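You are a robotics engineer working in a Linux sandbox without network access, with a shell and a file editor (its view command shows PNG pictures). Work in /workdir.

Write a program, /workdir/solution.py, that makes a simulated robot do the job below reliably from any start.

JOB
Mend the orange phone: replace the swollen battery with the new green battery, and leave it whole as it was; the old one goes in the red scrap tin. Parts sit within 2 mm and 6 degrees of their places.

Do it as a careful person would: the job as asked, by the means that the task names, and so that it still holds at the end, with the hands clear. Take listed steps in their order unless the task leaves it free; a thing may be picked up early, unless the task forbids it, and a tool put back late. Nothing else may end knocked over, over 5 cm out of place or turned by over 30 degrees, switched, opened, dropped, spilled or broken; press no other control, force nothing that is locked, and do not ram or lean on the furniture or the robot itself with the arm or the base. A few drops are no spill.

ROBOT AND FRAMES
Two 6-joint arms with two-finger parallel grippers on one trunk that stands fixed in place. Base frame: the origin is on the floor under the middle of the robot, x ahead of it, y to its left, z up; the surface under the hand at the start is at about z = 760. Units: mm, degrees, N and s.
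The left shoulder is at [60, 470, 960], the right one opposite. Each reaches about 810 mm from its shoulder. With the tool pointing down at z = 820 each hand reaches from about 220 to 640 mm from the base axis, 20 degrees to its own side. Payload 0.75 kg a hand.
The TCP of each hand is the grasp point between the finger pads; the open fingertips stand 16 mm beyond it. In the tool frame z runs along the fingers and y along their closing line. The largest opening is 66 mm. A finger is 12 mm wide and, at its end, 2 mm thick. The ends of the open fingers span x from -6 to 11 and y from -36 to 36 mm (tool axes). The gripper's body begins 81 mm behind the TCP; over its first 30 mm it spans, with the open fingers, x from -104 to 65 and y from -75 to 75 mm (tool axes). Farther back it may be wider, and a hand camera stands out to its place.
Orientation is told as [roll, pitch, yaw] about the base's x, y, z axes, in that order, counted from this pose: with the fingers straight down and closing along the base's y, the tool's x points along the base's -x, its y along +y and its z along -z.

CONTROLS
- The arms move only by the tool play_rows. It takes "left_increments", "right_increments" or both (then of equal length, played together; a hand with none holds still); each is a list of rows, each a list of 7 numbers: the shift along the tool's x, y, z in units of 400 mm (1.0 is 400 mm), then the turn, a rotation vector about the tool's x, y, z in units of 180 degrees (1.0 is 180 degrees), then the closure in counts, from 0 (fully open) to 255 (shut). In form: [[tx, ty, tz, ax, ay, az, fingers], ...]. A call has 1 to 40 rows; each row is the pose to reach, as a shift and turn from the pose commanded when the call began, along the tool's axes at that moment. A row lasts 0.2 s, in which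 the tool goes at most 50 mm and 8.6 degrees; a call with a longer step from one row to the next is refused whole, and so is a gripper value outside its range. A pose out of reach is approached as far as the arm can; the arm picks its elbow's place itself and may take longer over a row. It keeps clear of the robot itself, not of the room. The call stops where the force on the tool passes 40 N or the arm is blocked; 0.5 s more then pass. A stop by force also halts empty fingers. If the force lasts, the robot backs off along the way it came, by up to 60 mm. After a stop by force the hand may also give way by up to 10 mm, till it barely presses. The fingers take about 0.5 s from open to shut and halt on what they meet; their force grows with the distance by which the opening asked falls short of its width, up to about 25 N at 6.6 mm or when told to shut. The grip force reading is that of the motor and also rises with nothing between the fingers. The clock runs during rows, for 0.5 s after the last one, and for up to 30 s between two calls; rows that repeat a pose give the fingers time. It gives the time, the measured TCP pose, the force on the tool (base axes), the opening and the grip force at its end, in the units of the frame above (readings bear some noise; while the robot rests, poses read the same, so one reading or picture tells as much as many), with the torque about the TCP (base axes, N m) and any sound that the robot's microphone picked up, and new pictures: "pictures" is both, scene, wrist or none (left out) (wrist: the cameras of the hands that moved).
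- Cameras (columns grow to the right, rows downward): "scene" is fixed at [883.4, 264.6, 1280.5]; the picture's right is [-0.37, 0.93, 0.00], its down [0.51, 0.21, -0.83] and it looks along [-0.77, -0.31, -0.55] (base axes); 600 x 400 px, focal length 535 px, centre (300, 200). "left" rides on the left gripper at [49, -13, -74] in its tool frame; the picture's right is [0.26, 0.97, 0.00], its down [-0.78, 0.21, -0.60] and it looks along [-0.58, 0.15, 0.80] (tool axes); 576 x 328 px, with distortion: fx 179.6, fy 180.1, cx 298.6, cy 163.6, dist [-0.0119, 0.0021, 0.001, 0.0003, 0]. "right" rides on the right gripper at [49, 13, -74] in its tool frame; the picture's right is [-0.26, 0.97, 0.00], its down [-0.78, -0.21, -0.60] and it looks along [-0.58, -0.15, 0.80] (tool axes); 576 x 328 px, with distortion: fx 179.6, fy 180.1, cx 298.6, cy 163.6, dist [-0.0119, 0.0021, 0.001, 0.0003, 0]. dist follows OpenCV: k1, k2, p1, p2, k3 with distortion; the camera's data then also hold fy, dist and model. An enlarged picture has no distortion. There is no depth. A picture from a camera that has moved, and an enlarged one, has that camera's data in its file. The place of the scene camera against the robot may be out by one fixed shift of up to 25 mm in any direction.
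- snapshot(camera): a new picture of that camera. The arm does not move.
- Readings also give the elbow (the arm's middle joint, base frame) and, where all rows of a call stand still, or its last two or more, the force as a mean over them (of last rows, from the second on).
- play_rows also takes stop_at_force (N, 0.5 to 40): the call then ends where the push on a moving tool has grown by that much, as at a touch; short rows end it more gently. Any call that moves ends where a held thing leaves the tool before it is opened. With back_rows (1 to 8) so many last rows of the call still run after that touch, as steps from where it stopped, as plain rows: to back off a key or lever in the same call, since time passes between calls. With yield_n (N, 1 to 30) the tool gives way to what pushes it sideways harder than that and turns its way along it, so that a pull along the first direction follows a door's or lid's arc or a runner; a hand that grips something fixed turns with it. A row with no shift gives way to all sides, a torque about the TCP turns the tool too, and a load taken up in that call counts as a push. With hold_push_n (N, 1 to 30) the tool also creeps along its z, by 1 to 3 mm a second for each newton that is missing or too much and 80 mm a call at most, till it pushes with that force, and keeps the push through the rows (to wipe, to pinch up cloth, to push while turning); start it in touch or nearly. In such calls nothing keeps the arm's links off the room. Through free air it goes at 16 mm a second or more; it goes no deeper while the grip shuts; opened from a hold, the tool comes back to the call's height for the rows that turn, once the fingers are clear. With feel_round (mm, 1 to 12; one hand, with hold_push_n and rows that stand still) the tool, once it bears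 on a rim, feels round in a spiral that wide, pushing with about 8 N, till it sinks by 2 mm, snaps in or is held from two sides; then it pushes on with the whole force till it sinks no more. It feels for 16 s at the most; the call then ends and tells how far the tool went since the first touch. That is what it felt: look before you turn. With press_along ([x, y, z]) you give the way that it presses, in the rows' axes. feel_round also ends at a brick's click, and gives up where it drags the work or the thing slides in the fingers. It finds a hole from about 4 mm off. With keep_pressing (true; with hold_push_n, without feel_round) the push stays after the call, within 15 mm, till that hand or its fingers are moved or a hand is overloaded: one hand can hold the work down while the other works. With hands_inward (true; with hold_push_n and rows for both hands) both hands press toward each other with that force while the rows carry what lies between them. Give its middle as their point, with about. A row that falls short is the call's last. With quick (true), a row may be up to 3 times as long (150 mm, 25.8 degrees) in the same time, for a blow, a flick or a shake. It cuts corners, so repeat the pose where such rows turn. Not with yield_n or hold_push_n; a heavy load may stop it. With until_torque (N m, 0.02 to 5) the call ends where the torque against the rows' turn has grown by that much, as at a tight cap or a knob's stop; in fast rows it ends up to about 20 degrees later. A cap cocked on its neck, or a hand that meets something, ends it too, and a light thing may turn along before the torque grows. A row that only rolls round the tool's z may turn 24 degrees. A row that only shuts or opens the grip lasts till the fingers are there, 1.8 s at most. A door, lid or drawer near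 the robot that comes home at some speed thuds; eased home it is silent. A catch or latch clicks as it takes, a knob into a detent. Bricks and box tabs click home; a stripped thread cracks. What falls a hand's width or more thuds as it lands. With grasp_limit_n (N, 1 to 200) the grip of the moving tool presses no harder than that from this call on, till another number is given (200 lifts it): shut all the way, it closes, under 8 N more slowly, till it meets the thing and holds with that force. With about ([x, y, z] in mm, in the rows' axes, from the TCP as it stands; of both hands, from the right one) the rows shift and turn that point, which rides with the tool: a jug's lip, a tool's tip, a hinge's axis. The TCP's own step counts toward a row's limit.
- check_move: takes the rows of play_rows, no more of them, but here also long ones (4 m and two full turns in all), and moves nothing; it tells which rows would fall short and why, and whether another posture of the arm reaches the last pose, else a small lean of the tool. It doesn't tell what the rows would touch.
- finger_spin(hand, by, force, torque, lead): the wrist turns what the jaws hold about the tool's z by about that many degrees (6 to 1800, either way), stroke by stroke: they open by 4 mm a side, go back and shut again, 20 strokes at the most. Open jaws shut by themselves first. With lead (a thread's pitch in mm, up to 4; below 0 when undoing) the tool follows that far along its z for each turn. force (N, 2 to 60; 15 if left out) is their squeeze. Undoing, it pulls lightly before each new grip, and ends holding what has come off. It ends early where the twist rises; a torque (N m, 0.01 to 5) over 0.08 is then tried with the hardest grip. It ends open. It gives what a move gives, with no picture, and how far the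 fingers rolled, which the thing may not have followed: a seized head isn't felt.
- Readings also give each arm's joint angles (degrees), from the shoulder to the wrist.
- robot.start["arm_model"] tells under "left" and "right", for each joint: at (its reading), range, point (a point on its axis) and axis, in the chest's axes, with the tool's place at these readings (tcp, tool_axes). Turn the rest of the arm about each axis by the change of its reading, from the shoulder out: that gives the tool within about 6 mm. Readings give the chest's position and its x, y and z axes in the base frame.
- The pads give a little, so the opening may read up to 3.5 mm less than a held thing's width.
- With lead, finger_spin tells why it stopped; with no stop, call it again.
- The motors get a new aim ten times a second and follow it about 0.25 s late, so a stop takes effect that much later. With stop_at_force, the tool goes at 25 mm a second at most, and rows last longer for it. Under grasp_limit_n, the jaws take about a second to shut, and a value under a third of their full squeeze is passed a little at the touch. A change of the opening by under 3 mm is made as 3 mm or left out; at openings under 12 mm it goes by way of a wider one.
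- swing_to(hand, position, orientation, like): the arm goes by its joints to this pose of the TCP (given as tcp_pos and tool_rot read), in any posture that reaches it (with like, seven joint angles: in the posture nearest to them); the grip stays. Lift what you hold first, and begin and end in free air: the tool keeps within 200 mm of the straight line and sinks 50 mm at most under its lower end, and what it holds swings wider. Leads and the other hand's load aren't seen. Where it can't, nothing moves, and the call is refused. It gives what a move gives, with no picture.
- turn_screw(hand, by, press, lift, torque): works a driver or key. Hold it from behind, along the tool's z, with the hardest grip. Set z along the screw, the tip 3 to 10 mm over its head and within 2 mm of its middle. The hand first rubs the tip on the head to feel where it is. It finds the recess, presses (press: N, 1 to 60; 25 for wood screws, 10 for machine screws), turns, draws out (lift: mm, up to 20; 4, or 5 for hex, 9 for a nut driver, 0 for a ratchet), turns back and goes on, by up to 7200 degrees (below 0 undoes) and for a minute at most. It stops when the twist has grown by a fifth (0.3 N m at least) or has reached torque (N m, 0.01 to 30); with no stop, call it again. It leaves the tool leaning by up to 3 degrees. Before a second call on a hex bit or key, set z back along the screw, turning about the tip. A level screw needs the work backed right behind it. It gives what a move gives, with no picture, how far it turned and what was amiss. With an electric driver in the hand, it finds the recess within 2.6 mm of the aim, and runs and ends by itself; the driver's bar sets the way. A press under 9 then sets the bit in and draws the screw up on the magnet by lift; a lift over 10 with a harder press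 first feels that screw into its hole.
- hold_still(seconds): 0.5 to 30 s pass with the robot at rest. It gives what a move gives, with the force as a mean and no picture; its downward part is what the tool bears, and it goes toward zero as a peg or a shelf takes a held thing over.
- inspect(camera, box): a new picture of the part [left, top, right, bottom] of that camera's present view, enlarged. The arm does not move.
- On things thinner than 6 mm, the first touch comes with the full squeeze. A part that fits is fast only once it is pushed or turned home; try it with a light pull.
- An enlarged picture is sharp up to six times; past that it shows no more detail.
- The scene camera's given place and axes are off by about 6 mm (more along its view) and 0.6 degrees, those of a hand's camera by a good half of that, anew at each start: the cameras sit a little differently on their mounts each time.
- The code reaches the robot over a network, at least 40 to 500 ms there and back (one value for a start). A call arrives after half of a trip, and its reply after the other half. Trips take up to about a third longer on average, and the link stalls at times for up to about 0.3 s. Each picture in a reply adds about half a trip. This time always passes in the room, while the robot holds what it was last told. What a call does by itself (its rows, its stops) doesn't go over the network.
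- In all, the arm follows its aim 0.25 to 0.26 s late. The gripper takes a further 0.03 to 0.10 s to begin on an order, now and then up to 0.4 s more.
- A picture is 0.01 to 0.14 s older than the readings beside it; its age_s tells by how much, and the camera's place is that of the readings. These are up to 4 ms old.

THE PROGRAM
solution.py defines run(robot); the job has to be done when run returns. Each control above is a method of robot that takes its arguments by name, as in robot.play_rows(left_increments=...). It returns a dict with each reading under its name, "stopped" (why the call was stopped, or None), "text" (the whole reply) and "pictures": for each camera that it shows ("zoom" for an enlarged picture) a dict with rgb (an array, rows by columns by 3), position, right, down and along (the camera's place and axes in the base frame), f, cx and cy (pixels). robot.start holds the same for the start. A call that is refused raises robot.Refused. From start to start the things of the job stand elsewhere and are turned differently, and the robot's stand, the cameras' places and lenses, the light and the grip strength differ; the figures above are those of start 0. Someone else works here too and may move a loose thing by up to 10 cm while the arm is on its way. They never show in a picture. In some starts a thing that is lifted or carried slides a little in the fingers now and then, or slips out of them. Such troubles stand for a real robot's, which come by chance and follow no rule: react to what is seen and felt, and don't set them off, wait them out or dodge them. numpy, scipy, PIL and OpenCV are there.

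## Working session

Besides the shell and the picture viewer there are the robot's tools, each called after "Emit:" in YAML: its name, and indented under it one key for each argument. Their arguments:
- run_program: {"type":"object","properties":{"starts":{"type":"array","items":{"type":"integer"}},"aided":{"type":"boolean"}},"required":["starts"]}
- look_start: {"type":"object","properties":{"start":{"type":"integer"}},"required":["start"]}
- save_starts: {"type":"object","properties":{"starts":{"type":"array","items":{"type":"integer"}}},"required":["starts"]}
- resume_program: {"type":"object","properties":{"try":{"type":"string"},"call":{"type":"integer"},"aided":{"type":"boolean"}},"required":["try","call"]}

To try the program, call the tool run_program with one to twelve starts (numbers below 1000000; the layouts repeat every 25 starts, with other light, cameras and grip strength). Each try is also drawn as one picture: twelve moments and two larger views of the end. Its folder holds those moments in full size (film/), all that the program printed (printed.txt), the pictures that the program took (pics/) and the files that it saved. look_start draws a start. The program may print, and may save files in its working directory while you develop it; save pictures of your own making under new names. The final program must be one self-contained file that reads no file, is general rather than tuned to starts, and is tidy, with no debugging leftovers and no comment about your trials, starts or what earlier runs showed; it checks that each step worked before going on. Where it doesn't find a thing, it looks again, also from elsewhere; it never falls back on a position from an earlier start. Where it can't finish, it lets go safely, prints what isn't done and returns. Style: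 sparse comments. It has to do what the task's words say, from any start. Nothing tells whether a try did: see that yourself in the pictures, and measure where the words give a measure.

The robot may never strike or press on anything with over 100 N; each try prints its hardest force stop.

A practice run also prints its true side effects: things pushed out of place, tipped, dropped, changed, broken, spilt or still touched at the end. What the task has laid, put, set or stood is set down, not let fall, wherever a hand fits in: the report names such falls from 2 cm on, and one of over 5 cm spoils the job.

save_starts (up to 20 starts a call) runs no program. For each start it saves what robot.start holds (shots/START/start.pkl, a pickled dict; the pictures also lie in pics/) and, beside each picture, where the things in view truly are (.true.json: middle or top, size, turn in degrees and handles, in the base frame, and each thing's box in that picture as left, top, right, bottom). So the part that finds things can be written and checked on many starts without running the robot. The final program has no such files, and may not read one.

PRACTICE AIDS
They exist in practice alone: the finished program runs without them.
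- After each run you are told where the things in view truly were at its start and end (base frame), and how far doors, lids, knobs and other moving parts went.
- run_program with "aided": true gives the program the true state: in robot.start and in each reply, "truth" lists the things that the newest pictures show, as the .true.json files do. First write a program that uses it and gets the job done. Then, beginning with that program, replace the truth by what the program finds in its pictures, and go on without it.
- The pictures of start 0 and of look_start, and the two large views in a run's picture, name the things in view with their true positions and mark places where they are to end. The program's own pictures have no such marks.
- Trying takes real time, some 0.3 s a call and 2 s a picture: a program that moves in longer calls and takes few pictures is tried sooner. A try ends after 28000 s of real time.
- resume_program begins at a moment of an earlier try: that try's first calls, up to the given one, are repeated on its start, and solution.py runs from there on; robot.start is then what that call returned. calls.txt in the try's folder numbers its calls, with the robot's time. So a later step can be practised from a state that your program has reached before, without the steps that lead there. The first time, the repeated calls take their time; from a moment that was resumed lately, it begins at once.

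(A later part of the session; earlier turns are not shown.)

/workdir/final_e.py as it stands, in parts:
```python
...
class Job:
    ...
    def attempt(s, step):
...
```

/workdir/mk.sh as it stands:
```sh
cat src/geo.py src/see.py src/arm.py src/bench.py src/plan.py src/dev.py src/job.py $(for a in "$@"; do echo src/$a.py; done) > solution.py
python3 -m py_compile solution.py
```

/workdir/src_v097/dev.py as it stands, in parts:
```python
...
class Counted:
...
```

Emit:
run_program:
  starts: [254,255,256,257,258,259,260,261,262,263,264,265]

```text
start 254: the program ran to its end; ended at 909 s after 496 calls; force stops 0; side effects: none; picture: runs/098_start254/film.png
truly, at the start (base frame, mm): orange phone middle [425.0, 42.0, 767.0], turned -72.0 degrees; new green battery middle [408.0, -69.0, 779.0], turned -75.0 degrees; orange battery door middle [410.0, 37.0, 772.0], turned -72.0 degrees; red scrap tin top [464.0, 205.0, 764.0], turned -100.0 degrees; battery rest middle [408.0, -69.0, 768.0], turned -75.0 degrees; red scrap tin middle [464.0, 205.0, 771.0], turned -100.0 degrees; cross-head screwdriver middle [612.0, -130.0, 765.0], turned -2.0 degrees; star screwdriver middle [612.0, -102.0, 765.0], turned 1.0 degrees; flat screwdriver middle [612.0, -74.0, 765.0], turned 4.0 degrees; cleaning brush middle [620.0, -195.0, 768.0], turned 0.0 degrees; plastic pry tool middle [610.0, -35.0, 762.0], turned 2.0 degrees; scrap circuit board middle [613.0, 155.0, 765.0], turned -87.0 degrees; scrap tray middle [610.0, 210.0, 775.0], turned -87.0 degrees; scrap circuit board middle [610.0, 211.0, 765.0], turned -87.0 degrees; scrap circuit board middle [607.0, 267.0, 765.0], turned -87.0 degrees; small steel dish middle [650.0, -275.0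, 774.0], turned -90.0 degrees
truly, at the end (base frame, mm): orange phone middle [438.0, 43.0, 767.0], turned 158.0 degrees; new green battery middle [408.0, -69.0, 779.0], turned -75.0 degrees; orange battery door middle [444.0, 57.0, 772.0], turned 158.0 degrees; red scrap tin top [464.0, 205.0, 764.0], turned -100.0 degrees; red scrap tin middle [464.0, 205.0, 771.0], turned -100.0 degrees; battery rest middle [408.0, -69.0, 768.0], turned -75.0 degrees; cross-head screwdriver middle [612.0, -130.0, 765.0], turned -2.0 degrees; cleaning brush middle [620.0, -195.0, 768.0], turned 0.0 degrees; scrap circuit board middle [607.0, 267.0, 765.0], turned -87.0 degrees; star screwdriver middle [612.0, -102.0, 765.0], turned 1.0 degrees; scrap tray middle [610.0, 210.0, 775.0], turned -87.0 degrees; scrap circuit board middle [610.0, 211.0, 765.0], turned -87.0 degrees; flat screwdriver middle [612.0, -74.0, 765.0], turned 4.0 degrees; scrap circuit board middle [613.0, 155.0, 765.0], turned -87.0 degrees; small steel dish middle [650.0, -275.0, 774.0], turned -90.0 degrees; plastic pry tool middle [610.0, -35.0, 762.0], turned 2.0 degrees
truly, parts that move: kitchen scale tare button slides from 0 (shut) to 2 (open) mm: -0 at the start, -0 to -0 on the way, -0 at the end
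Trouble: the phone is not where it was
Trouble: the phone is not to be seen
Trouble: the phone is not to be seen
Trouble: the phone is not where it was
Trouble: the phone is not where it was
Trouble: the phone is not to be seen
Trouble: the phone is not to be seen
Trouble: the phone is not to be seen
Trouble: the phone is not to be seen
Trouble: the phone is not to be seen
Trouble: the phone is not to be seen
Trouble: the phone is not where it was
Trouble: the phone is not where it was
Trouble: the phone is not where it was
Trouble: the phone is not to be seen
Trouble: the phone is not to be seen
Trouble: the phone is not where it was
Trouble: the phone is not to be seen
Not done: put the swollen battery in the tin, fit the new battery, refit the door, put the phone back

start 255: the program ran to its end; ended at 391 s after 277 calls; force stops 0; side effects: none; picture: runs/098_start255/film.png
truly, at the start (base frame, mm): orange phone middle [435.0, 28.0, 767.0], turned -78.0 degrees; new green battery middle [402.0, -73.0, 779.0], turned -110.0 degrees; orange battery door middle [420.0, 25.0, 772.0], turned -78.0 degrees; red scrap tin top [409.0, 131.0, 764.0], turned 7.0 degrees; red scrap tin middle [409.0, 131.0, 771.0], turned 7.0 degrees; battery rest middle [402.0, -73.0, 768.0], turned -110.0 degrees; scrap tray middle [610.0, 210.0, 775.0], turned -87.0 degrees; scrap circuit board middle [610.0, 211.0, 765.0], turned -87.0 degrees; scrap circuit board middle [613.0, 155.0, 765.0], turned -87.0 degrees; scrap circuit board middle [607.0, 267.0, 765.0], turned -87.0 degrees; cross-head screwdriver middle [612.0, -130.0, 765.0], turned -2.0 degrees; star screwdriver middle [612.0, -102.0, 765.0], turned 1.0 degrees; plastic pry tool middle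 [610.0, -35.0, 762.0], turned 2.0 degrees; flat screwdriver middle [612.0, -74.0, 765.0], turned 4.0 degrees; cleaning brush middle [620.0, -195.0, 768.0], turned 0.0 degrees; kitchen scale tare button middle [764.0, 145.0, 779.0], slid to -0.0 (shut 0.0, open 2.0)
truly, at the end (base frame, mm): orange phone middle [436.0, 29.0, 767.0], turned -78.0 degrees; orange battery door middle [421.0, 26.0, 772.0], turned -77.0 degrees; swollen battery middle [413.0, 131.0, 767.0], turned 98.0 degrees; red scrap tin top [409.0, 131.0, 764.0], turned 7.0 degrees; red scrap tin middle [409.0, 131.0, 771.0], turned 7.0 degrees; battery rest middle [402.0, -73.0, 768.0], turned -110.0 degrees; scrap circuit board middle [607.0, 267.0, 765.0], turned -87.0 degrees; scrap tray middle [610.0, 210.0, 775.0], turned -87.0 degrees; scrap circuit board middle [610.0, 211.0, 765.0], turned -87.0 degrees; cleaning brush middle [620.0, -195.0, 768.0], turned 0.0 degrees; cross-head screwdriver middle [612.0, -130.0, 765.0], turned -2.0 degrees; scrap circuit board middle [613.0, 155.0, 765.0], turned -87.0 degrees; black test lead plug middle [595.0, -474.0, 797.0], turned -90.0 degrees; small steel dish middle [650.0, -275.0, 774.0], turned -90.0 degrees; red test lead plug middle [595.0, -506.0, 797.0], turned -90.0 degrees; black test lead middle [660.0, -382.0, 765.0]
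truly, parts that move: kitchen scale tare button slides from 0 (shut) to 2 (open) mm: -0 at the start, -0 to -0 on the way, -0 at the end
Done.

start 256: the program ran to its end; ended at 449 s after 296 calls; force stops 0; side effects: none; picture: runs/098_start256/film.png
truly, at the start (base frame, mm): orange phone middle [345.0, 34.0, 767.0], turned -99.0 degrees; new green battery middle [451.0, -84.0, 779.0], turned -80.0 degrees; orange battery door middle [330.0, 36.0, 772.0], turned -99.0 degrees; red scrap tin top [417.0, 211.0, 764.0], turned 151.0 degrees; battery rest middle [451.0, -84.0, 768.0], turned -80.0 degrees; red scrap tin middle [417.0, 211.0, 771.0], turned 151.0 degrees; cross-head screwdriver middle [612.0, -130.0, 765.0], turned -2.0 degrees; star screwdriver middle [612.0, -102.0, 765.0], turned 1.0 degrees; flat screwdriver middle [612.0, -74.0, 765.0], turned 4.0 degrees; cleaning brush middle [620.0, -195.0, 768.0], turned 0.0 degrees; plastic pry tool middle [610.0, -35.0, 762.0], turned 2.0 degrees; small steel dish middle [650.0, -275.0, 774.0], turned -90.0 degrees
truly, at the end (base frame, mm): orange phone middle [345.0, 32.0, 767.0], turned -99.0 degrees; orange battery door middle [330.0, 34.0, 772.0], turned -100.0 degrees; swollen battery middle [419.0, 208.0, 767.0], turned 91.0 degrees; red scrap tin top [417.0, 211.0, 764.0], turned 151.0 degrees; red scrap tin middle [417.0, 211.0, 771.0], turned 151.0 degrees; battery rest middle [451.0, -84.0, 768.0], turned -80.0 degrees; scrap circuit board middle [607.0, 267.0, 765.0], turned -87.0 degrees; scrap tray middle [610.0, 210.0, 775.0], turned -87.0 degrees; scrap circuit board middle [610.0, 211.0, 765.0], turned -87.0 degrees; cleaning brush middle [620.0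, -195.0, 768.0], turned 0.0 degrees; cross-head screwdriver middle [612.0, -130.0, 765.0], turned -2.0 degrees; black test lead plug middle [595.0, -474.0, 797.0], turned -90.0 degrees; scrap circuit board middle [613.0, 155.0, 765.0], turned -87.0 degrees; star screwdriver middle [612.0, -102.0, 765.0], turned 1.0 degrees; small steel dish middle [650.0, -275.0, 774.0], turned -90.0 degrees; flat screwdriver middle [612.0, -74.0, 765.0], turned 4.0 degrees
Done.

start 257: the program ran to its end; ended at 396 s after 300 calls; force stops 0; side effects: none; picture: runs/098_start257/film.png
truly, at the start (base frame, mm): orange phone middle [330.0, 47.0, 767.0], turned -75.0 degrees; new green battery middle [466.0, -98.0, 779.0], turned -114.0 degrees; orange battery door middle [315.0, 43.0, 772.0], turned -75.0 degrees; red scrap tin top [469.0, 219.0, 764.0], turned -84.0 degrees; battery rest middle [466.0, -98.0, 768.0], turned -114.0 degrees; red scrap tin middle [469.0, 219.0, 771.0], turned -84.0 degrees; cross-head screwdriver middle [612.0, -130.0, 765.0], turned -2.0 degrees; star screwdriver middle [612.0, -102.0, 765.0], turned 1.0 degrees; flat screwdriver middle [612.0, -74.0, 765.0], turned 4.0 degrees; cleaning brush middle [620.0, -195.0, 768.0], turned 0.0 degrees; plastic pry tool middle [610.0, -35.0, 762.0], turned 2.0 degrees; scrap tray middle [610.0, 210.0, 775.0], turned -87.0 degrees; scrap circuit board middle [610.0, 211.0, 765.0], turned -87.0 degrees; scrap circuit board middle [607.0, 267.0, 765.0], turned -87.0 degrees; scrap circuit board middle [613.0, 155.0, 765.0], turned -87.0 degrees; small steel dish middle [650.0, -275.0, 774.0], turned -90.0 degrees
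truly, at the end (base frame, mm): orange phone middle [330.0, 47.0, 767.0], turned -75.0 degrees; orange battery door middle [316.0, 43.0, 772.0], turned -75.0 degrees; swollen battery middle [469.0, 218.0, 767.0], turned 127.0 degrees; red scrap tin top [469.0, 219.0, 764.0], turned -84.0 degrees; red scrap tin middle [469.0, 219.0, 771.0], turned -84.0 degrees; battery rest middle [466.0, -98.0, 768.0], turned -114.0 degrees; scrap tray middle [610.0, 210.0, 775.0], turned -87.0 degrees; scrap circuit board middle [610.0, 211.0, 765.0], turned -87.0 degrees; scrap circuit board middle [607.0, 267.0, 765.0], turned -87.0 degrees; scrap circuit board middle [613.0, 155.0, 765.0], turned -87.0 degrees; cleaning brush middle [620.0, -195.0, 768.0], turned 0.0 degrees; black test lead plug middle [595.0, -474.0, 797.0], turned -90.0 degrees; star screwdriver middle [612.0, -102.0, 765.0], turned 1.0 degrees; small steel dish middle [650.0, -275.0, 774.0], turned -90.0 degrees; red test lead plug middle [595.0, -506.0, 797.0], turned -90.0 degrees; flat screwdriver middle [612.0, -74.0, 765.0], turned 4.0 degrees
truly, parts that move: kitchen scale tare button slides from 0 (shut) to 2 (open) mm: -0 at the start, -0 to -0 on the way, -0 at the end
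Done.

start 258: the program ran to its end; ended at 332 s after 276 calls; force stops 0; side effects: none; picture: runs/098_start258/film.png
truly, at the start (base frame, mm): orange phone middle [361.0, 53.0, 767.0], turned -81.0 degrees; new green battery middle [440.0, -50.0, 779.0], turned -65.0 degrees; orange battery door middle [346.0, 50.0, 772.0], turned -81.0 degrees; red scrap tin top [385.0, 192.0, 764.0], turned -94.0 degrees; battery rest middle [440.0, -50.0, 768.0], turned -65.0 degrees; red scrap tin middle [385.0, 192.0, 771.0], turned -94.0 degrees; star screwdriver middle [612.0, -102.0, 765.0], turned 1.0 degrees; cross-head screwdriver middle [612.0, -130.0, 765.0], turned -2.0 degrees; flat screwdriver middle [612.0, -74.0, 765.0], turned 4.0 degrees; cleaning brush middle [620.0, -195.0, 768.0], turned 0.0 degrees; plastic pry tool middle [610.0, -35.0, 762.0], turned 2.0 degrees; scrap tray middle [610.0, 210.0, 775.0], turned -87.0 degrees; scrap circuit board middle [610.0, 211.0, 765.0], turned -87.0 degrees; scrap circuit board middle [613.0, 155.0, 765.0], turned -87.0 degrees; scrap circuit board middle [607.0, 267.0, 765.0], turned -87.0 degrees; small steel dish middle [650.0, -275.0, 774.0], turned -90.0 degrees
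truly, at the end (base frame, mm): orange phone middle [361.0, 51.0, 767.0], turned -82.0 degrees; orange battery door middle [346.0, 49.0, 772.0], turned -81.0 degrees; swollen battery middle [387.0, 195.0, 767.0], turned 87.0 degrees; red scrap tin top [385.0, 192.0, 764.0], turned -94.0 degrees; red scrap tin middle [385.0, 192.0, 771.0], turned -94.0 degrees; battery rest middle [440.0, -50.0, 768.0], turned -65.0 degrees; scrap circuit board middle [607.0, 267.0, 765.0], turned -87.0 degrees; scrap tray middle [610.0, 210.0, 775.0], turned -87.0 degrees; scrap circuit board middle [610.0, 211.0, 765.0], turned -87.0 degrees; cleaning brush middle [620.0, -195.0, 768.0], turned 0.0 degrees; cross-head screwdriver middle [612.0, -130.0, 765.0], turned -2.0 degrees; black test lead plug middle [595.0, -474.0, 797.0], turned -90.0 degrees; star screwdriver middle [612.0, -102.0, 765.0], turned 1.0 degrees; scrap circuit board middle [613.0, 155.0, 765.0], turned -87.0 degrees; small steel dish middle [650.0, -275.0, 774.0], turned -90.0 degrees; black test lead middle [660.0, -382.0, 765.0]
Done.

start 259: the program ran to its end; ended at 387 s after 274 calls; force stops 0; side effects: none; picture: runs/098_start259/film.png
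truly, at the start (base frame, mm): orange phone middle [381.0, 163.0, 767.0], turned -66.0 degrees; new green battery middle [343.0, 48.0, 779.0], turned -62.0 degrees; orange battery door middle [367.0, 157.0, 772.0], turned -66.0 degrees; red scrap tin top [400.0, 299.0, 764.0], turned -75.0 degrees; battery rest middle [343.0, 48.0, 768.0], turned -62.0 degrees; flat screwdriver middle [562.0, -24.0, 765.0], turned 4.0 degrees; star screwdriver middle [562.0, -52.0, 765.0], turned 1.0 degrees; cross-head screwdriver middle [562.0, -80.0, 765.0], turned -2.0 degrees; plastic pry tool middle [560.0, 15.0, 762.0], turned 2.0 degrees; cleaning brush middle [570.0, -145.0, 768.0], turned 0.0 degrees; red scrap tin middle [400.0, 299.0, 771.0], turned -75.0 degrees; scrap circuit board middle [563.0, 205.0, 765.0], turned -87.0 degrees; small steel dish middle [600.0, -225.0, 774.0], turned -90.0 degrees; scrap circuit board middle [557.0, 317.0, 765.0], turned -87.0 degrees; scrap tray middle [560.0, 260.0, 775.0], turned -87.0 degrees; loudspeaker middle [670.0, -180.0, 762.0], turned -90.0 degrees
truly, at the end (base frame, mm): orange phone middle [383.0, 162.0, 767.0], turned -66.0 degrees; orange battery door middle [370.0, 155.0, 772.0], turned -67.0 degrees; swollen battery middle [402.0, 300.0, 767.0], turned 105.0 degrees; red scrap tin top [400.0, 299.0, 764.0], turned -75.0 degrees; red scrap tin middle [400.0, 299.0, 771.0], turned -75.0 degrees; battery rest middle [343.0, 48.0, 768.0], turned -62.0 degrees; black test lead plug middle [545.0, -424.0, 797.0], turned -90.0 degrees; red test lead plug middle [545.0, -456.0, 797.0], turned -90.0 degrees; cleaning brush middle [570.0, -145.0, 768.0], turned 0.0 degrees; small steel dish middle [600.0, -225.0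, 774.0], turned -90.0 degrees; black test lead middle [610.0, -332.0, 765.0]; cross-head screwdriver middle [562.0, -80.0, 765.0], turned -2.0 degrees; multimeter dial middle [598.0, -440.0, 794.0], turned to 0.0 degrees (shut 0.0, open 100.0); scrap circuit board middle [557.0, 317.0, 765.0], turned -87.0 degrees; scrap tray middle [560.0, 260.0, 775.0], turned -87.0 degrees; scrap circuit board middle [560.0, 261.0, 765.0], turned -87.0 degrees
truly, parts that move: multimeter dial turns from 0 (shut) to 100 (open) degrees: 0 at the start, 0 to 0 on the way, 0 at the end; kitchen scale tare button slides from 0 (shut) to 2 (open) mm: -0 at the start, -0 to -0 on the way, -0 at the end
Done.

start 260: the program ran to its end; ended at 400 s after 291 calls; force stops 0; side effects: none; picture: runs/098_start260/film.png
truly, at the start (base frame, mm): orange phone middle [422.0, 70.0, 767.0], turned -136.0 degrees; new green battery middle [393.0, -68.0, 779.0], turned -70.0 degrees; orange battery door middle [411.0, 81.0, 772.0], turned -136.0 degrees; red scrap tin top [433.0, 219.0, 764.0], turned -81.0 degrees; red scrap tin middle [433.0, 219.0, 771.0], turned -81.0 degrees; battery rest middle [393.0, -68.0, 768.0], turned -70.0 degrees; scrap tray middle [610.0, 210.0, 775.0], turned -87.0 degrees; scrap circuit board middle [610.0, 211.0, 765.0], turned -87.0 degrees; scrap circuit board middle [613.0, 155.0, 765.0], turned -87.0 degrees; scrap circuit board middle [607.0, 267.0, 765.0], turned -87.0 degrees; star screwdriver middle [612.0, -102.0, 765.0], turned 1.0 degrees; flat screwdriver middle [612.0, -74.0, 765.0], turned 4.0 degrees; cross-head screwdriver middle [612.0, -130.0, 765.0], turned -2.0 degrees; plastic pry tool middle [610.0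, -35.0, 762.0], turned 2.0 degrees; cleaning brush middle [620.0, -195.0, 768.0], turned 0.0 degrees; small steel dish middle [650.0, -275.0, 774.0], turned -90.0 degrees
truly, at the end (base frame, mm): orange phone middle [420.0, 67.0, 767.0], turned -136.0 degrees; orange battery door middle [409.0, 78.0, 772.0], turned -137.0 degrees; swollen battery middle [436.0, 218.0, 767.0], turned 100.0 degrees; red scrap tin top [433.0, 219.0, 764.0], turned -81.0 degrees; red scrap tin middle [433.0, 219.0, 771.0], turned -81.0 degrees; battery rest middle [393.0, -68.0, 768.0], turned -70.0 degrees; scrap tray middle [610.0, 210.0, 775.0], turned -87.0 degrees; scrap circuit board middle [607.0, 267.0, 765.0], turned -87.0 degrees; scrap circuit board middle [610.0, 211.0, 765.0], turned -87.0 degrees; scrap circuit board middle [613.0, 155.0, 765.0], turned -87.0 degrees; cleaning brush middle [620.0, -195.0, 768.0], turned 0.0 degrees; cross-head screwdriver middle [612.0, -130.0, 765.0], turned -2.0 degrees; black test lead plug middle [595.0, -474.0, 797.0], turned -90.0 degrees; star screwdriver middle [612.0, -102.0, 765.0], turned 1.0 degrees; small steel dish middle [650.0, -275.0, 774.0], turned -90.0 degrees; red test lead plug middle [595.0, -506.0, 797.0], turned -90.0 degrees
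truly, parts that move: kitchen scale tare button slides from 0 (shut) to 2 (open) mm: -0 at the start, -0 to -0 on the way, -0 at the end; multimeter dial turns from 0 (shut) to 100 (open) degrees: 0 at the start, 0 to 0 on the way, 0 at the end
Done.

start 261: the program ran to its end; ended at 440 s after 302 calls; force stops 0; side effects: none; picture: runs/098_start261/film.png
truly, at the start (base frame, mm): orange phone middle [343.0, 28.0, 767.0], turned -82.0 degrees; new green battery middle [438.0, -92.0, 779.0], turned -102.0 degrees; orange battery door middle [328.0, 25.0, 772.0], turned -82.0 degrees; red scrap tin top [387.0, 179.0, 764.0], turned -176.0 degrees; battery rest middle [438.0, -92.0, 768.0], turned -102.0 degrees; red scrap tin middle [387.0, 179.0, 771.0], turned -176.0 degrees; cross-head screwdriver middle [612.0, -130.0, 765.0], turned -2.0 degrees; star screwdriver middle [612.0, -102.0, 765.0], turned 1.0 degrees; flat screwdriver middle [612.0, -74.0, 765.0], turned 4.0 degrees; cleaning brush middle [620.0, -195.0, 768.0], turned 0.0 degrees; scrap tray middle [610.0, 210.0, 775.0], turned -87.0 degrees; scrap circuit board middle [610.0, 211.0, 765.0], turned -87.0 degrees; scrap circuit board middle [607.0, 267.0, 765.0], turned -87.0 degrees; plastic pry tool middle [610.0, -35.0, 762.0], turned 2.0 degrees; scrap circuit board middle [613.0, 155.0, 765.0], turned -87.0 degrees; small steel dish middle [650.0, -275.0, 774.0], turned -90.0 degrees
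truly, at the end (base frame, mm): orange phone middle [344.0, 30.0, 767.0], turned -81.0 degrees; orange battery door middle [329.0, 28.0, 772.0], turned -82.0 degrees; swollen battery middle [388.0, 178.0, 767.0], turned 124.0 degrees; red scrap tin top [387.0, 179.0, 764.0], turned -176.0 degrees; red scrap tin middle [387.0, 179.0, 771.0], turned -176.0 degrees; battery rest middle [438.0, -92.0, 768.0], turned -102.0 degrees; scrap tray middle [610.0, 210.0, 775.0], turned -87.0 degrees; scrap circuit board middle [610.0, 211.0, 765.0], turned -87.0 degrees; scrap circuit board middle [607.0, 267.0, 765.0], turned -87.0 degrees; cleaning brush middle [620.0, -195.0, 768.0], turned 0.0 degrees; scrap circuit board middle [613.0, 155.0, 765.0], turned -87.0 degrees; cross-head screwdriver middle [612.0, -130.0, 765.0], turned -2.0 degrees; star screwdriver middle [612.0, -102.0, 765.0], turned 1.0 degrees; black test lead plug middle [595.0, -474.0, 797.0], turned -90.0 degrees; small steel dish middle [650.0, -275.0, 774.0], turned -90.0 degrees; flat screwdriver middle [612.0, -74.0, 765.0], turned 4.0 degrees
Done.

start 262: the program ran to its end; ended at 411 s after 293 calls; force stops 0; side effects: none; picture: runs/098_start262/film.png
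truly, at the start (base frame, mm): orange phone middle [419.0, 59.0, 767.0], turned -68.0 degrees; new green battery middle [393.0, -43.0, 779.0], turned -67.0 degrees; orange battery door middle [405.0, 54.0, 772.0], turned -68.0 degrees; red scrap tin top [411.0, 189.0, 764.0], turned 164.0 degrees; battery rest middle [393.0, -43.0, 768.0], turned -67.0 degrees; red scrap tin middle [411.0, 189.0, 771.0], turned 164.0 degrees; flat screwdriver middle [612.0, -74.0, 765.0], turned 4.0 degrees; star screwdriver middle [612.0, -102.0, 765.0], turned 1.0 degrees; cross-head screwdriver middle [612.0, -130.0, 765.0], turned -2.0 degrees; plastic pry tool middle [610.0, -35.0, 762.0], turned 2.0 degrees; cleaning brush middle [620.0, -195.0, 768.0], turned 0.0 degrees; scrap circuit board middle [613.0, 155.0, 765.0], turned -87.0 degrees; small steel dish middle [650.0, -275.0, 774.0], turned -90.0 degrees; scrap tray middle [610.0, 210.0, 775.0], turned -87.0 degrees; scrap circuit board middle [610.0, 211.0, 765.0], turned -87.0 degrees; scrap circuit board middle [607.0, 267.0, 765.0], turned -87.0 degrees
truly, at the end (base frame, mm): orange phone middle [419.0, 59.0, 767.0], turned -68.0 degrees; orange battery door middle [405.0, 54.0, 772.0], turned -68.0 degrees; swollen battery middle [409.0, 190.0, 767.0], turned 104.0 degrees; red scrap tin top [410.0, 190.0, 764.0], turned 164.0 degrees; red scrap tin middle [410.0, 190.0, 771.0], turned 164.0 degrees; battery rest middle [393.0, -43.0, 768.0], turned -67.0 degrees; scrap tray middle [610.0, 210.0, 775.0], turned -87.0 degrees; scrap circuit board middle [610.0, 211.0, 765.0], turned -87.0 degrees; scrap circuit board middle [607.0, 267.0, 765.0], turned -87.0 degrees; cleaning brush middle [620.0, -195.0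, 768.0], turned 0.0 degrees; scrap circuit board middle [613.0, 155.0, 765.0], turned -87.0 degrees; cross-head screwdriver middle [612.0, -130.0, 765.0], turned -2.0 degrees; black test lead plug middle [595.0, -474.0, 797.0], turned -90.0 degrees; star screwdriver middle [612.0, -102.0, 765.0], turned 1.0 degrees; small steel dish middle [650.0, -275.0, 774.0], turned -90.0 degrees; red test lead plug middle [595.0, -506.0, 797.0], turned -90.0 degrees
truly, parts that move: kitchen scale tare button slides from 0 (shut) to 2 (open) mm: -0 at the start, -0 to -0 on the way, -0 at the end
Done.

start 263: the program ran to its end; ended at 451 s after 329 calls; force stops 0; side effects: none; picture: runs/098_start263/film.png
truly, at the start (base frame, mm): orange phone middle [416.0, 51.0, 767.0], turned -75.0 degrees; new green battery middle [458.0, -59.0, 779.0], turned -68.0 degrees; orange battery door middle [401.0, 47.0, 772.0], turned -75.0 degrees; red scrap tin top [452.0, 196.0, 764.0], turned 21.0 degrees; red scrap tin middle [452.0, 196.0, 771.0], turned 21.0 degrees; battery rest middle [458.0, -59.0, 768.0], turned -68.0 degrees; scrap circuit board middle [607.0, 267.0, 765.0], turned -87.0 degrees; scrap tray middle [610.0, 210.0, 775.0], turned -87.0 degrees; scrap circuit board middle [610.0, 211.0, 765.0], turned -87.0 degrees; star screwdriver middle [612.0, -102.0, 765.0], turned 1.0 degrees; cross-head screwdriver middle [612.0, -130.0, 765.0], turned -2.0 degrees; flat screwdriver middle [612.0, -74.0, 765.0], turned 4.0 degrees; scrap circuit board middle [613.0, 155.0, 765.0], turned -87.0 degrees; plastic pry tool middle [610.0, -35.0, 762.0], turned 2.0 degrees; cleaning brush middle [620.0, -195.0, 768.0], turned 0.0 degrees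; small steel dish middle [650.0, -275.0, 774.0], turned -90.0 degrees
truly, at the end (base frame, mm): orange phone middle [417.0, 51.0, 767.0], turned -75.0 degrees; orange battery door middle [402.0, 47.0, 772.0], turned -75.0 degrees; swollen battery middle [459.0, 194.0, 767.0], turned 111.0 degrees; red scrap tin top [452.0, 196.0, 764.0], turned 21.0 degrees; red scrap tin middle [452.0, 196.0, 771.0], turned 21.0 degrees; scrap circuit board middle [607.0, 267.0, 765.0], turned -87.0 degrees; scrap tray middle [610.0, 210.0, 775.0], turned -87.0 degrees; scrap circuit board middle [610.0, 211.0, 765.0], turned -87.0 degrees; scrap circuit board middle [613.0, 155.0, 765.0], turned -87.0 degrees; battery rest middle [458.0, -59.0, 768.0], turned -68.0 degrees; cleaning brush middle [620.0, -195.0, 768.0], turned 0.0 degrees; cross-head screwdriver middle [612.0, -130.0, 765.0], turned -2.0 degrees; black test lead plug middle [595.0, -474.0, 797.0], turned -90.0 degrees; kitchen scale tare button middle [764.0, 145.0, 779.0], slid to -0.0 (shut 0.0, open 2.0); star screwdriver middle [612.0, -102.0, 765.0], turned 1.0 degrees; small steel dish middle [650.0, -275.0, 774.0], turned -90.0 degrees
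truly, parts that move: kitchen scale tare button slides from 0 (shut) to 2 (open) mm: -0 at the start, -0 to -0 on the way, -0 at the end
Trouble: stopped in row 6 (left hand): the held thing left the tool; the commanded pose is now the measured one
Done.

start 264: the program ran to its end; ended at 412 s after 283 calls; force stops 0; side effects: none; picture: runs/098_start264/film.png
truly, at the start (base frame, mm): orange phone middle [395.0, 55.0, 767.0], turned -80.0 degrees; new green battery middle [382.0, -97.0, 779.0], turned -101.0 degrees; orange battery door middle [380.0, 52.0, 772.0], turned -80.0 degrees; red scrap tin top [461.0, 210.0, 764.0], turned -101.0 degrees; battery rest middle [382.0, -97.0, 768.0], turned -101.0 degrees; flat screwdriver middle [612.0, -74.0, 765.0], turned 4.0 degrees; star screwdriver middle [612.0, -102.0, 765.0], turned 1.0 degrees; cross-head screwdriver middle [612.0, -130.0, 765.0], turned -2.0 degrees; plastic pry tool middle [610.0, -35.0, 762.0], turned 2.0 degrees; cleaning brush middle [620.0, -195.0, 768.0], turned 0.0 degrees; red scrap tin middle [461.0, 210.0, 771.0], turned -101.0 degrees; scrap circuit board middle [613.0, 155.0, 765.0], turned -87.0 degrees; small steel dish middle [650.0, -275.0, 774.0], turned -90.0 degrees; scrap tray middle [610.0, 210.0, 775.0], turned -87.0 degrees; scrap circuit board middle [610.0, 211.0, 765.0], turned -87.0 degrees
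truly, at the end (base frame, mm): orange phone middle [395.0, 55.0, 767.0], turned -80.0 degrees; orange battery door middle [380.0, 53.0, 771.0], turned -81.0 degrees; swollen battery middle [461.0, 208.0, 767.0], turned 109.0 degrees; red scrap tin top [461.0, 210.0, 764.0], turned -101.0 degrees; red scrap tin middle [461.0, 210.0, 771.0], turned -101.0 degrees; battery rest middle [382.0, -97.0, 768.0], turned -101.0 degrees; scrap circuit board middle [607.0, 267.0, 765.0], turned -87.0 degrees; scrap tray middle [610.0, 210.0, 775.0], turned -87.0 degrees; cleaning brush middle [620.0, -195.0, 768.0], turned 0.0 degrees; scrap circuit board middle [610.0, 211.0, 765.0], turned -87.0 degrees; cross-head screwdriver middle [612.0, -130.0, 765.0], turned -2.0 degrees; black test lead plug middle [595.0, -474.0, 797.0], turned -90.0 degrees; scrap circuit board middle [613.0, 155.0, 765.0], turned -87.0 degrees; star screwdriver middle [612.0, -102.0, 765.0], turned 1.0 degrees; small steel dish middle [650.0, -275.0, 774.0], turned -90.0 degrees; flat screwdriver middle [612.0, -74.0, 765.0], turned 4.0 degrees
truly, parts that move: kitchen scale tare button slides from 0 (shut) to 2 (open) mm: -0 at the start, -0 to -0 on the way, -0 at the end
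Done.

start 265: the program ran to its end; ended at 402 s after 302 calls; force stops 0; side effects: none; picture: runs/098_start265/film.png
truly, at the start (base frame, mm): orange phone middle [348.0, 165.0, 767.0], turned -75.0 degrees; new green battery middle [305.0, 15.0, 779.0], turned -112.0 degrees; orange battery door middle [334.0, 161.0, 772.0], turned -75.0 degrees; red scrap tin top [388.0, 311.0, 764.0], turned -89.0 degrees; red scrap tin middle [388.0, 311.0, 771.0], turned -89.0 degrees; battery rest middle [305.0, 15.0, 768.0], turned -112.0 degrees; scrap circuit board middle [557.0, 317.0, 765.0], turned -87.0 degrees; scrap tray middle [560.0, 260.0, 775.0], turned -87.0 degrees; scrap circuit board middle [560.0, 261.0, 765.0], turned -87.0 degrees; scrap circuit board middle [563.0, 205.0, 765.0], turned -87.0 degrees; flat screwdriver middle [562.0, -24.0, 765.0], turned 4.0 degrees; star screwdriver middle [562.0, -52.0, 765.0], turned 1.0 degrees; cross-head screwdriver middle [562.0, -80.0, 765.0], turned -2.0 degrees; plastic pry tool middle [560.0, 15.0, 762.0], turned 2.0 degrees; cleaning brush middle [570.0, -145.0, 768.0], turned 0.0 degrees
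truly, at the end (base frame, mm): orange phone middle [346.0, 168.0, 767.0], turned -74.0 degrees; orange battery door middle [332.0, 164.0, 772.0], turned -74.0 degrees; swollen battery middle [392.0, 311.0, 767.0], turned 91.0 degrees; red scrap tin top [388.0, 311.0, 764.0], turned -89.0 degrees; red scrap tin middle [388.0, 311.0, 771.0], turned -89.0 degrees; scrap circuit board middle [557.0, 317.0, 765.0], turned -87.0 degrees; scrap tray middle [560.0, 260.0, 775.0], turned -87.0 degrees; scrap circuit board middle [560.0, 261.0, 765.0], turned -87.0 degrees; black test lead plug middle [545.0, -424.0, 797.0], turned -90.0 degrees; scrap circuit board middle [563.0, 205.0, 765.0], turned -87.0 degrees; battery rest middle [305.0, 15.0, 768.0], turned -112.0 degrees; red test lead plug middle [545.0, -456.0, 797.0], turned -90.0 degrees; cleaning brush middle [570.0, -145.0, 768.0], turned 0.0 degrees; small steel dish middle [600.0, -225.0, 774.0], turned -90.0 degrees; black test lead middle [610.0, -332.0, 765.0]; cross-head screwdriver middle [562.0, -80.0, 765.0], turned -2.0 degrees
truly, parts that move: multimeter dial turns from 0 (shut) to 100 (open) degrees: 0 at the start, 0 to 0 on the way, 0 at the end; kitchen scale tare button slides from 0 (shut) to 2 (open) mm: -0 at the start, -0 to -0 on the way, -0 at the end
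Done.
```

```bash
cd /workdir && cat /tmp/ends.py; python3 /tmp/ends.py 097 && cp pics/ends.png pics/ends097.png; python3 /tmp/ends.py 098 && cp pics/ends.png pics/ends098.png; ls runs | tail -12
```

```text
import glob,sys,cv2,numpy as np
tiles=[]
for d in sorted(glob.glob(f'runs/{sys.argv[1]}_*')):
    P=sorted(glob.glob(d+'/pics/*.png'))
    before=[a for a,b in zip(P,P[1:]) if 'zoom' in a and 'scene' in b]
    def green(p):
        im=cv2.imread(p).astype(int); return (im[...,1]-im[...,2]>15).mean()
    g=[p for p in before if green(p)>0.01]
    for p in (g[-1] if g else before[-1],[p for p in P if 'zoom' in p][-1]):
        im=cv2.resize(cv2.imread(p),(384,219),interpolation=cv2.INTER_AREA)
        cv2.putText(im,d.split('start')[1]+' #'+p.split('/')[-1][:3],(4,16),0,0.55,(255,255,0),2)
        tiles.append(im)
while len(tiles)%4: tiles.append(tiles[0]*0)
cv2.imwrite('pics/ends.png',np.vstack([np.hstack(tiles[i:i+4]) for i in range(0,len(tiles),4)]))
098_start254
098_start255
098_start256
098_start257
098_start258
098_start259
098_start260
098_start261
098_start262
098_start263
098_start264
098_start265
```

View /workdir/runs/098_start254/film.png

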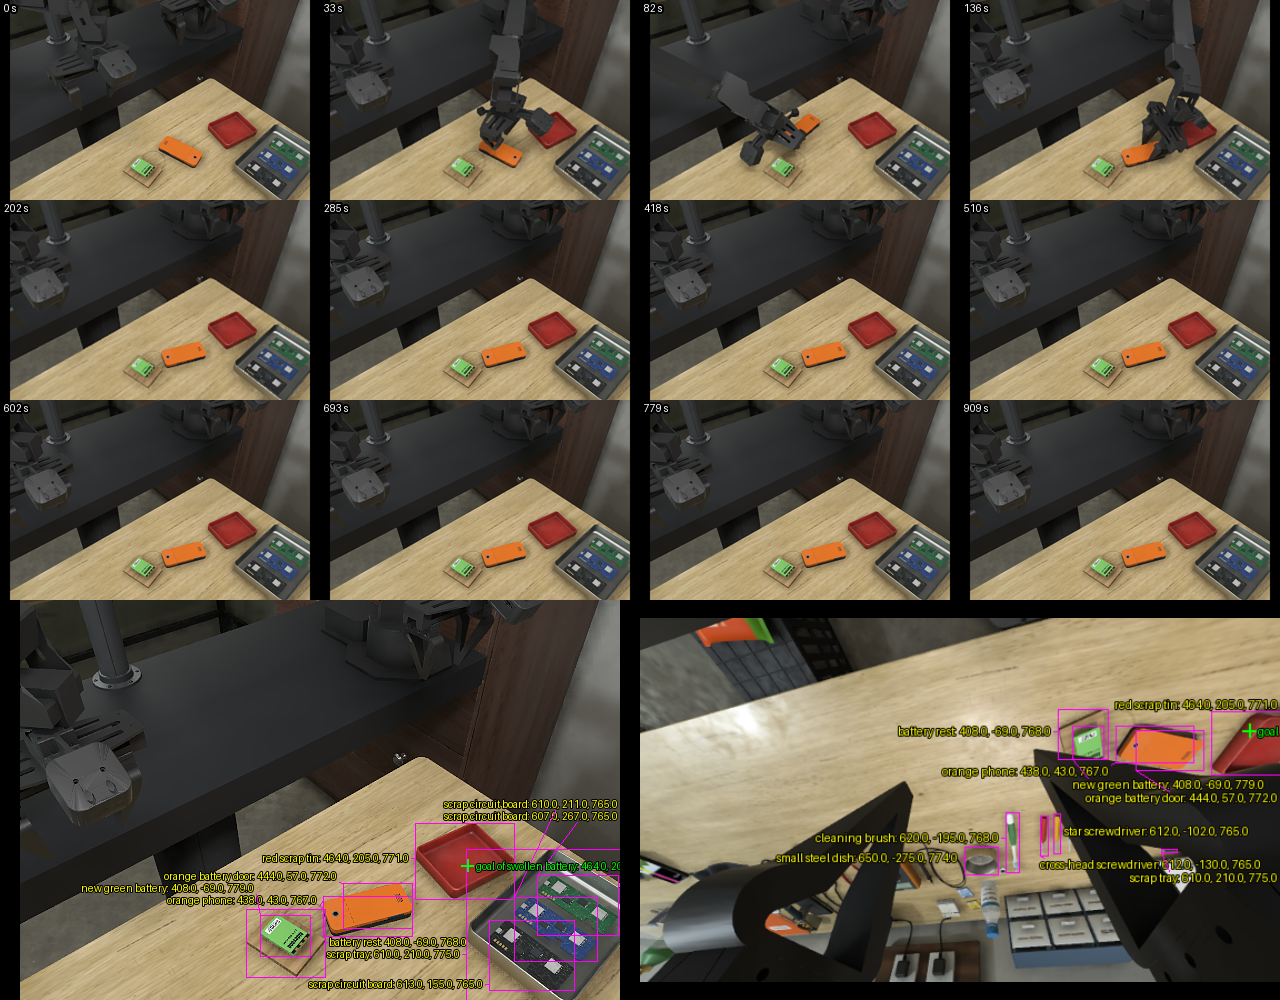

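```bash
cd /workdir && ls runs/098_start254 runs/098_start254/pics | head -70 | tr '\n' ' '; echo; sed -n 1,110p runs/098_start254/calls.txt | cut -c1-130
```

```text
runs/098_start254: calls.txt film film.png pics printed.txt solution.py  runs/098_start254/pics: 000_left.json 000_left.png 000_right.json 000_right.png 000_scene.json 000_scene.png 005_zoom.json 005_zoom.png 009_zoom.json 009_zoom.png 011_scene.json 011_scene.png 013_left.json 013_left.png 014_zoom.json 014_zoom.png 017_scene.json 017_scene.png 018_scene.json 018_scene.png 019_scene.json 019_scene.png 022_left.json 022_left.png 023_zoom.json 023_zoom.png 025_zoom.json 025_zoom.png 039_zoom.json 039_zoom.png 041_zoom.json 041_zoom.png 045_zoom.json 045_zoom.png 064_left.json 064_left.png 065_zoom.json 065_zoom.png 070_right.json 070_right.png 071_zoom.json 071_zoom.png 074_zoom.json 074_zoom.png 080_zoom.json 080_zoom.png 082_zoom.json 082_zoom.png 089_left.json 089_left.png 090_zoom.json 090_zoom.png 093_zoom.json 093_zoom.png 100_zoom.json 100_zoom.png 102_zoom.json 102_zoom.png 123_zoom.json 123_zoom.png 133_left.json 
1 4.1 s play_rows
2 6.1 s play_rows
3 8.4 s play_rows
4 8.5 s inspect
5 10.6 s play_rows
6 13.5 s play_rows
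7 13.6 s inspect
8 16.3 s play_rows
9 16.3 s snapshot
10 20.1 s play_rows
11 20.1 s snapshot
12 20.5 s inspect
13 24.3 s play_rows
14 24.4 s snapshot
15 25.1 s snapshot
16 25.7 s snapshot
17 32.6 s play_rows
18 32.6 s snapshot
19 32.9 s inspect
20 34.4 s play_rows
21 34.4 s inspect
22 35.5 s play_rows
23 36.2 s play_rows
24 37.1 s play_rows
25 37.9 s play_rows
26 38.7 s play_rows
27 39.5 s play_rows
28 40.3 s play_rows
29 41.3 s play_rows
30 42.0 s play_rows
31 42.8 s play_rows
32 43.6 s play_rows
33 43.7 s inspect
34 46.3 s play_rows
35 46.4 s inspect
36 48.2 s play_rows
37 52.8 s play_rows
38 52.9 s inspect
39 54.3 s play_rows
40 55.1 s play_rows
41 55.9 s play_rows
42 56.6 s play_rows
43 57.4 s play_rows
44 58.3 s play_rows
45 59.0 s play_rows
46 59.8 s play_rows
47 60.6 s play_rows
48 61.4 s play_rows
49 62.2 s play_rows
50 62.9 s play_rows
51 63.7 s play_rows
52 65.3 s play_rows
53 66.9 s play_rows
54 68.4 s play_rows
55 68.5 s snapshot
56 68.8 s inspect
57 72.6 s play_rows
58 76.6 s play_rows
59 76.7 s snapshot
60 77.0 s inspect
61 78.5 s play_rows
62 79.3 s play_rows
63 79.3 s inspect
64 80.2 s play_rows
65 80.9 s play_rows
66 81.7 s play_rows
67 82.5 s play_rows
68 82.7 s inspect
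69 84.7 s play_rows
70 84.8 s inspect
71 87.4 s play_rows
72 89.4 s play_rows
73 91.0 s play_rows
74 96.0 s play_rows
75 96.0 s snapshot
76 96.3 s inspect
77 97.7 s play_rows
78 98.5 s play_rows
79 98.6 s inspect
80 99.4 s play_rows
81 100.2 s play_rows
82 101.0 s play_rows
83 101.8 s play_rows
84 102.7 s play_rows
85 102.8 s inspect
86 104.8 s play_rows
87 104.8 s inspect
88 105.9 s play_rows
89 107.5 s play_rows
90 109.2 s play_rows
91 110.6 s play_rows
92 112.0 s play_rows
93 113.4 s play_rows
94 114.7 s play_rows
95 116.1 s play_rows
96 117.5 s play_rows
97 118.9 s play_rows
98 121.5 s play_rows
99 123.0 s play_rows
100 124.4 s play_rows
101 128.8 s play_rows
102 130.5 s play_rows
103 132.9 s play_rows
104 133.0 s inspect
105 134.4 s play_rows
106 135.2 s play_rows
107 136.0 s play_rows
108 136.8 s play_rows
109 137.5 s play_rows
110 139.1 s play_rows
```

```bash
cd /workdir && cat src/dev.py && cat > src/x20.py <<'E'


def run(robot):
    robot = Counted(robot)
    job = Job(robot)
    job.attempt(job.get_ready)
    job.attempt(job.open_phone)
E
sh mk.sh x20
python3 - <<'E'
import cv2,numpy as np
d='/workdir/runs/098_start254/pics/'
ims=[cv2.resize(cv2.imread(d+n+'.png'),(576,328),interpolation=cv2.INTER_AREA) for n in ('080_zoom','082_zoom','102_zoom','123_zoom')]
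cv2.imwrite('/workdir/pics/f254.png',np.vstack([np.hstack(ims[:2]),np.hstack(ims[2:])]))
E
```

```text
import pickle, glob, os
np.set_printoptions(suppress=True, precision=1, linewidth=200)
MOVES = []
VERBOSE = [False]

import builtins
def print(*a, quiet=False):
    with open('log.txt', 'a') as f:
        builtins.print(*a, file=f)
    if not quiet and str(a[0]).startswith(('Trouble', 'Done', 'Not done')):
        builtins.print(*a)

def note(*a):
    print('  ', *[round(float(x), 2) if isinstance(x, float) else ' '.join(str(x).split()) for x in a])

def rel(T):
    return np.r_[T[:3, 3], Rotation.from_matrix(T[:3, :3]).as_euler('xyz', degrees=True)]

def reltip(T):
    return rel(T @ DOWN)

def log(rig, part, reply):
    extra = [l for l in reply['text'].split('\n') if not l.startswith(('left_', 'right_', 'time_s', 'chest', 'stops so')) and 'joints allow' not in l]
    for h in part:
        MOVES.append((h.side, h.q.copy(), h.aim.copy(), h.force.copy(), len(part[h])))
        if VERBOSE[0] or extra:
            print(f"#{rig.robot.n} t{reply['time_s']} {h.side} at", h.T[:3, 3], 'lag', error(h.T, h.command)[:3], 'F', h.force, 'q', h.q, 'aim', h.aim - h.q, 'open', h.opening, extra or '')

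SHORT = {'orange phone': 'phone', 'orange battery door': 'door', 'swollen battery': 'old', 'new green battery': 'new', 'red scrap tin': 'tin', 'battery rest': 'rest'}

class Counted:
    def __init__(s, robot, n=0):
        s._r, s.n, s.start, s.Refused = robot, n, robot.start, robot.Refused
        s.truth = {}
        s.keep(robot.start)
    def keep(s, r):
        s.t = r.get('time_s', getattr(s, 't', 0))
        for t in r.get('truth', []):
            if t['name'] in SHORT and 'centre' in t:
                s.truth[SHORT[t['name']]] = t
        s.seen = [SHORT[t['name']] for t in r.get('truth', []) if t['name'] in SHORT and 'centre' in t]
    def __getattr__(s, k):
        f = getattr(s._r, k)
        def g(*a, **kw):
            s.n += 1
            r = f(*a, **kw)
            s.keep(r)
            return r
        return g
    def show(s, *names):
        print('   truth:', ' | '.join(f"{n} {[int(x) for x in t['centre']]} y{t['yaw'] + 90:.0f} t{t['tilt']}" for n, t in s.truth.items() if n in (names or ('phone', 'door', 'old', 'new'))))
    def true(s, name):
        t = s.truth[name]
        T = pose(*t['centre'][:2], t['foot_top_z'][0], yaw=t['yaw'] + 90)
        return T @ pose(15) if name == 'door' else T

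class Saver(pickle.Pickler):
    def persistent_id(s, o):
        if isinstance(o, Kind):
            return next((k for k in 'OPEN DOOR NEW OLD TIN REST NEW_BACK OLD_BACK'.split() if globals()[k] is o), 'SHUT')
        return 'robot' if isinstance(o, Counted) else None
    def reducer_override(s, o):
        if isinstance(o, Picture):
            return Picture, (o.data,), dict(place=o.place)
        if isinstance(o, type) and o.__name__ in globals() and globals()[o.__name__] is o and o.__module__ == Rig.__module__:
            return eval, (f'__import__("builtins").SOL["{o.__name__}"]',)
        return NotImplemented

def save(name, robot, state):
    with open(name + '.pkl', 'wb') as f:
        pickle.dump((robot.n, robot.truth), f)
        Saver(f).dump(state)
    print('CHECKPOINT', name, robot.n)

def load(robot, run, name):
    builtins.SOL = globals()
    with open(sorted(glob.glob(f'/workdir/runs/{run}*'))[-1] + f'/{name}.pkl', 'rb') as f:
        n, truth = pickle.load(f)
        robot = Counted(robot, n)
        robot.truth = {**truth, **robot.truth}
        u = pickle.Unpickler(f)
        u.persistent_load = lambda k: robot if k == 'robot' else globals()[k]
        return robot, u.load()

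def draw(pic, name, z=1.5):
    im = cv2.resize(pic.rgb[..., ::-1].astype(np.uint8), None, fx=z, fy=z, interpolation=cv2.INTER_CUBIC)
    L = getattr(pic, 'last', None)
    if L:
        for p, o, sh, r in zip(L['uv'], L['ok'], L['shown'], L['res']):
            c = (255, 0, 0) if not sh else (0, 255, 0) if o and abs(r) < 0.6 else (0, 255, 255) if o and abs(r) < 1.2 else (0, 0, 255)
            cv2.circle(im, tuple(int(x) for x in np.clip((p + 0.5) * z, -9999, 9999)), 1, c, -1)
    cv2.imwrite(name + '.jpg', im)



def seen(job, hand, pic, thing, T, share, what):
    n = job.robot.n
    key = {'swollen battery': 'old', 'new battery': 'new'}.get(thing.name, thing.name)
    side = hand.side if hand else ''
    share = np.round(share, 2).tolist()
    if T is None:
        note(f'#{n}', side, what, key, 'NOT FOUND', share)
    elif hand:
        note(f'#{n}', side, what, key, 'at', rel(T), 'tip', reltip(inv(T) @ hand.T), share)
    elif moved(T, thing.T):
        note(f'#{n}', what, key, 'MOVED to', rel(T), 'from', rel(thing.T), share)
    if hand:
        draw(pic, f'fit{n:03d}_{key}_{what}', 1)
    kind = next((k for k in 'OPEN DOOR NEW OLD TIN REST NEW_BACK OLD_BACK'.split() if globals()[k] is thing.kind), 'SHUT')
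    with open('looks.pkl', 'ab') as f:
        pickle.dump(dict(n=n, side=side, what=what, kind=kind, place=pic.place, hidden=cv2.imencode('.png', pic.hidden.astype(np.uint8))[1],
                         expected=thing.T, T=T, share=share, truth={k: dict(v) for k, v in job.robot.truth.items()}, hand=hand and hand.T), f)

def troubled(job):
    print(f'   at call {job.robot.n}', [(h.side, h.T[:3, 3], h.opening, h.force) for h in job.hands])
    if job.robot.truth: job.robot.show()

def begin(job, name):
    print(f'== {name}  (call {job.robot.n}, t {job.robot.t})')
    if job.robot.truth: job.robot.show()
    save('step' + name.split()[0] + name.split()[-1], job.robot, job)
```

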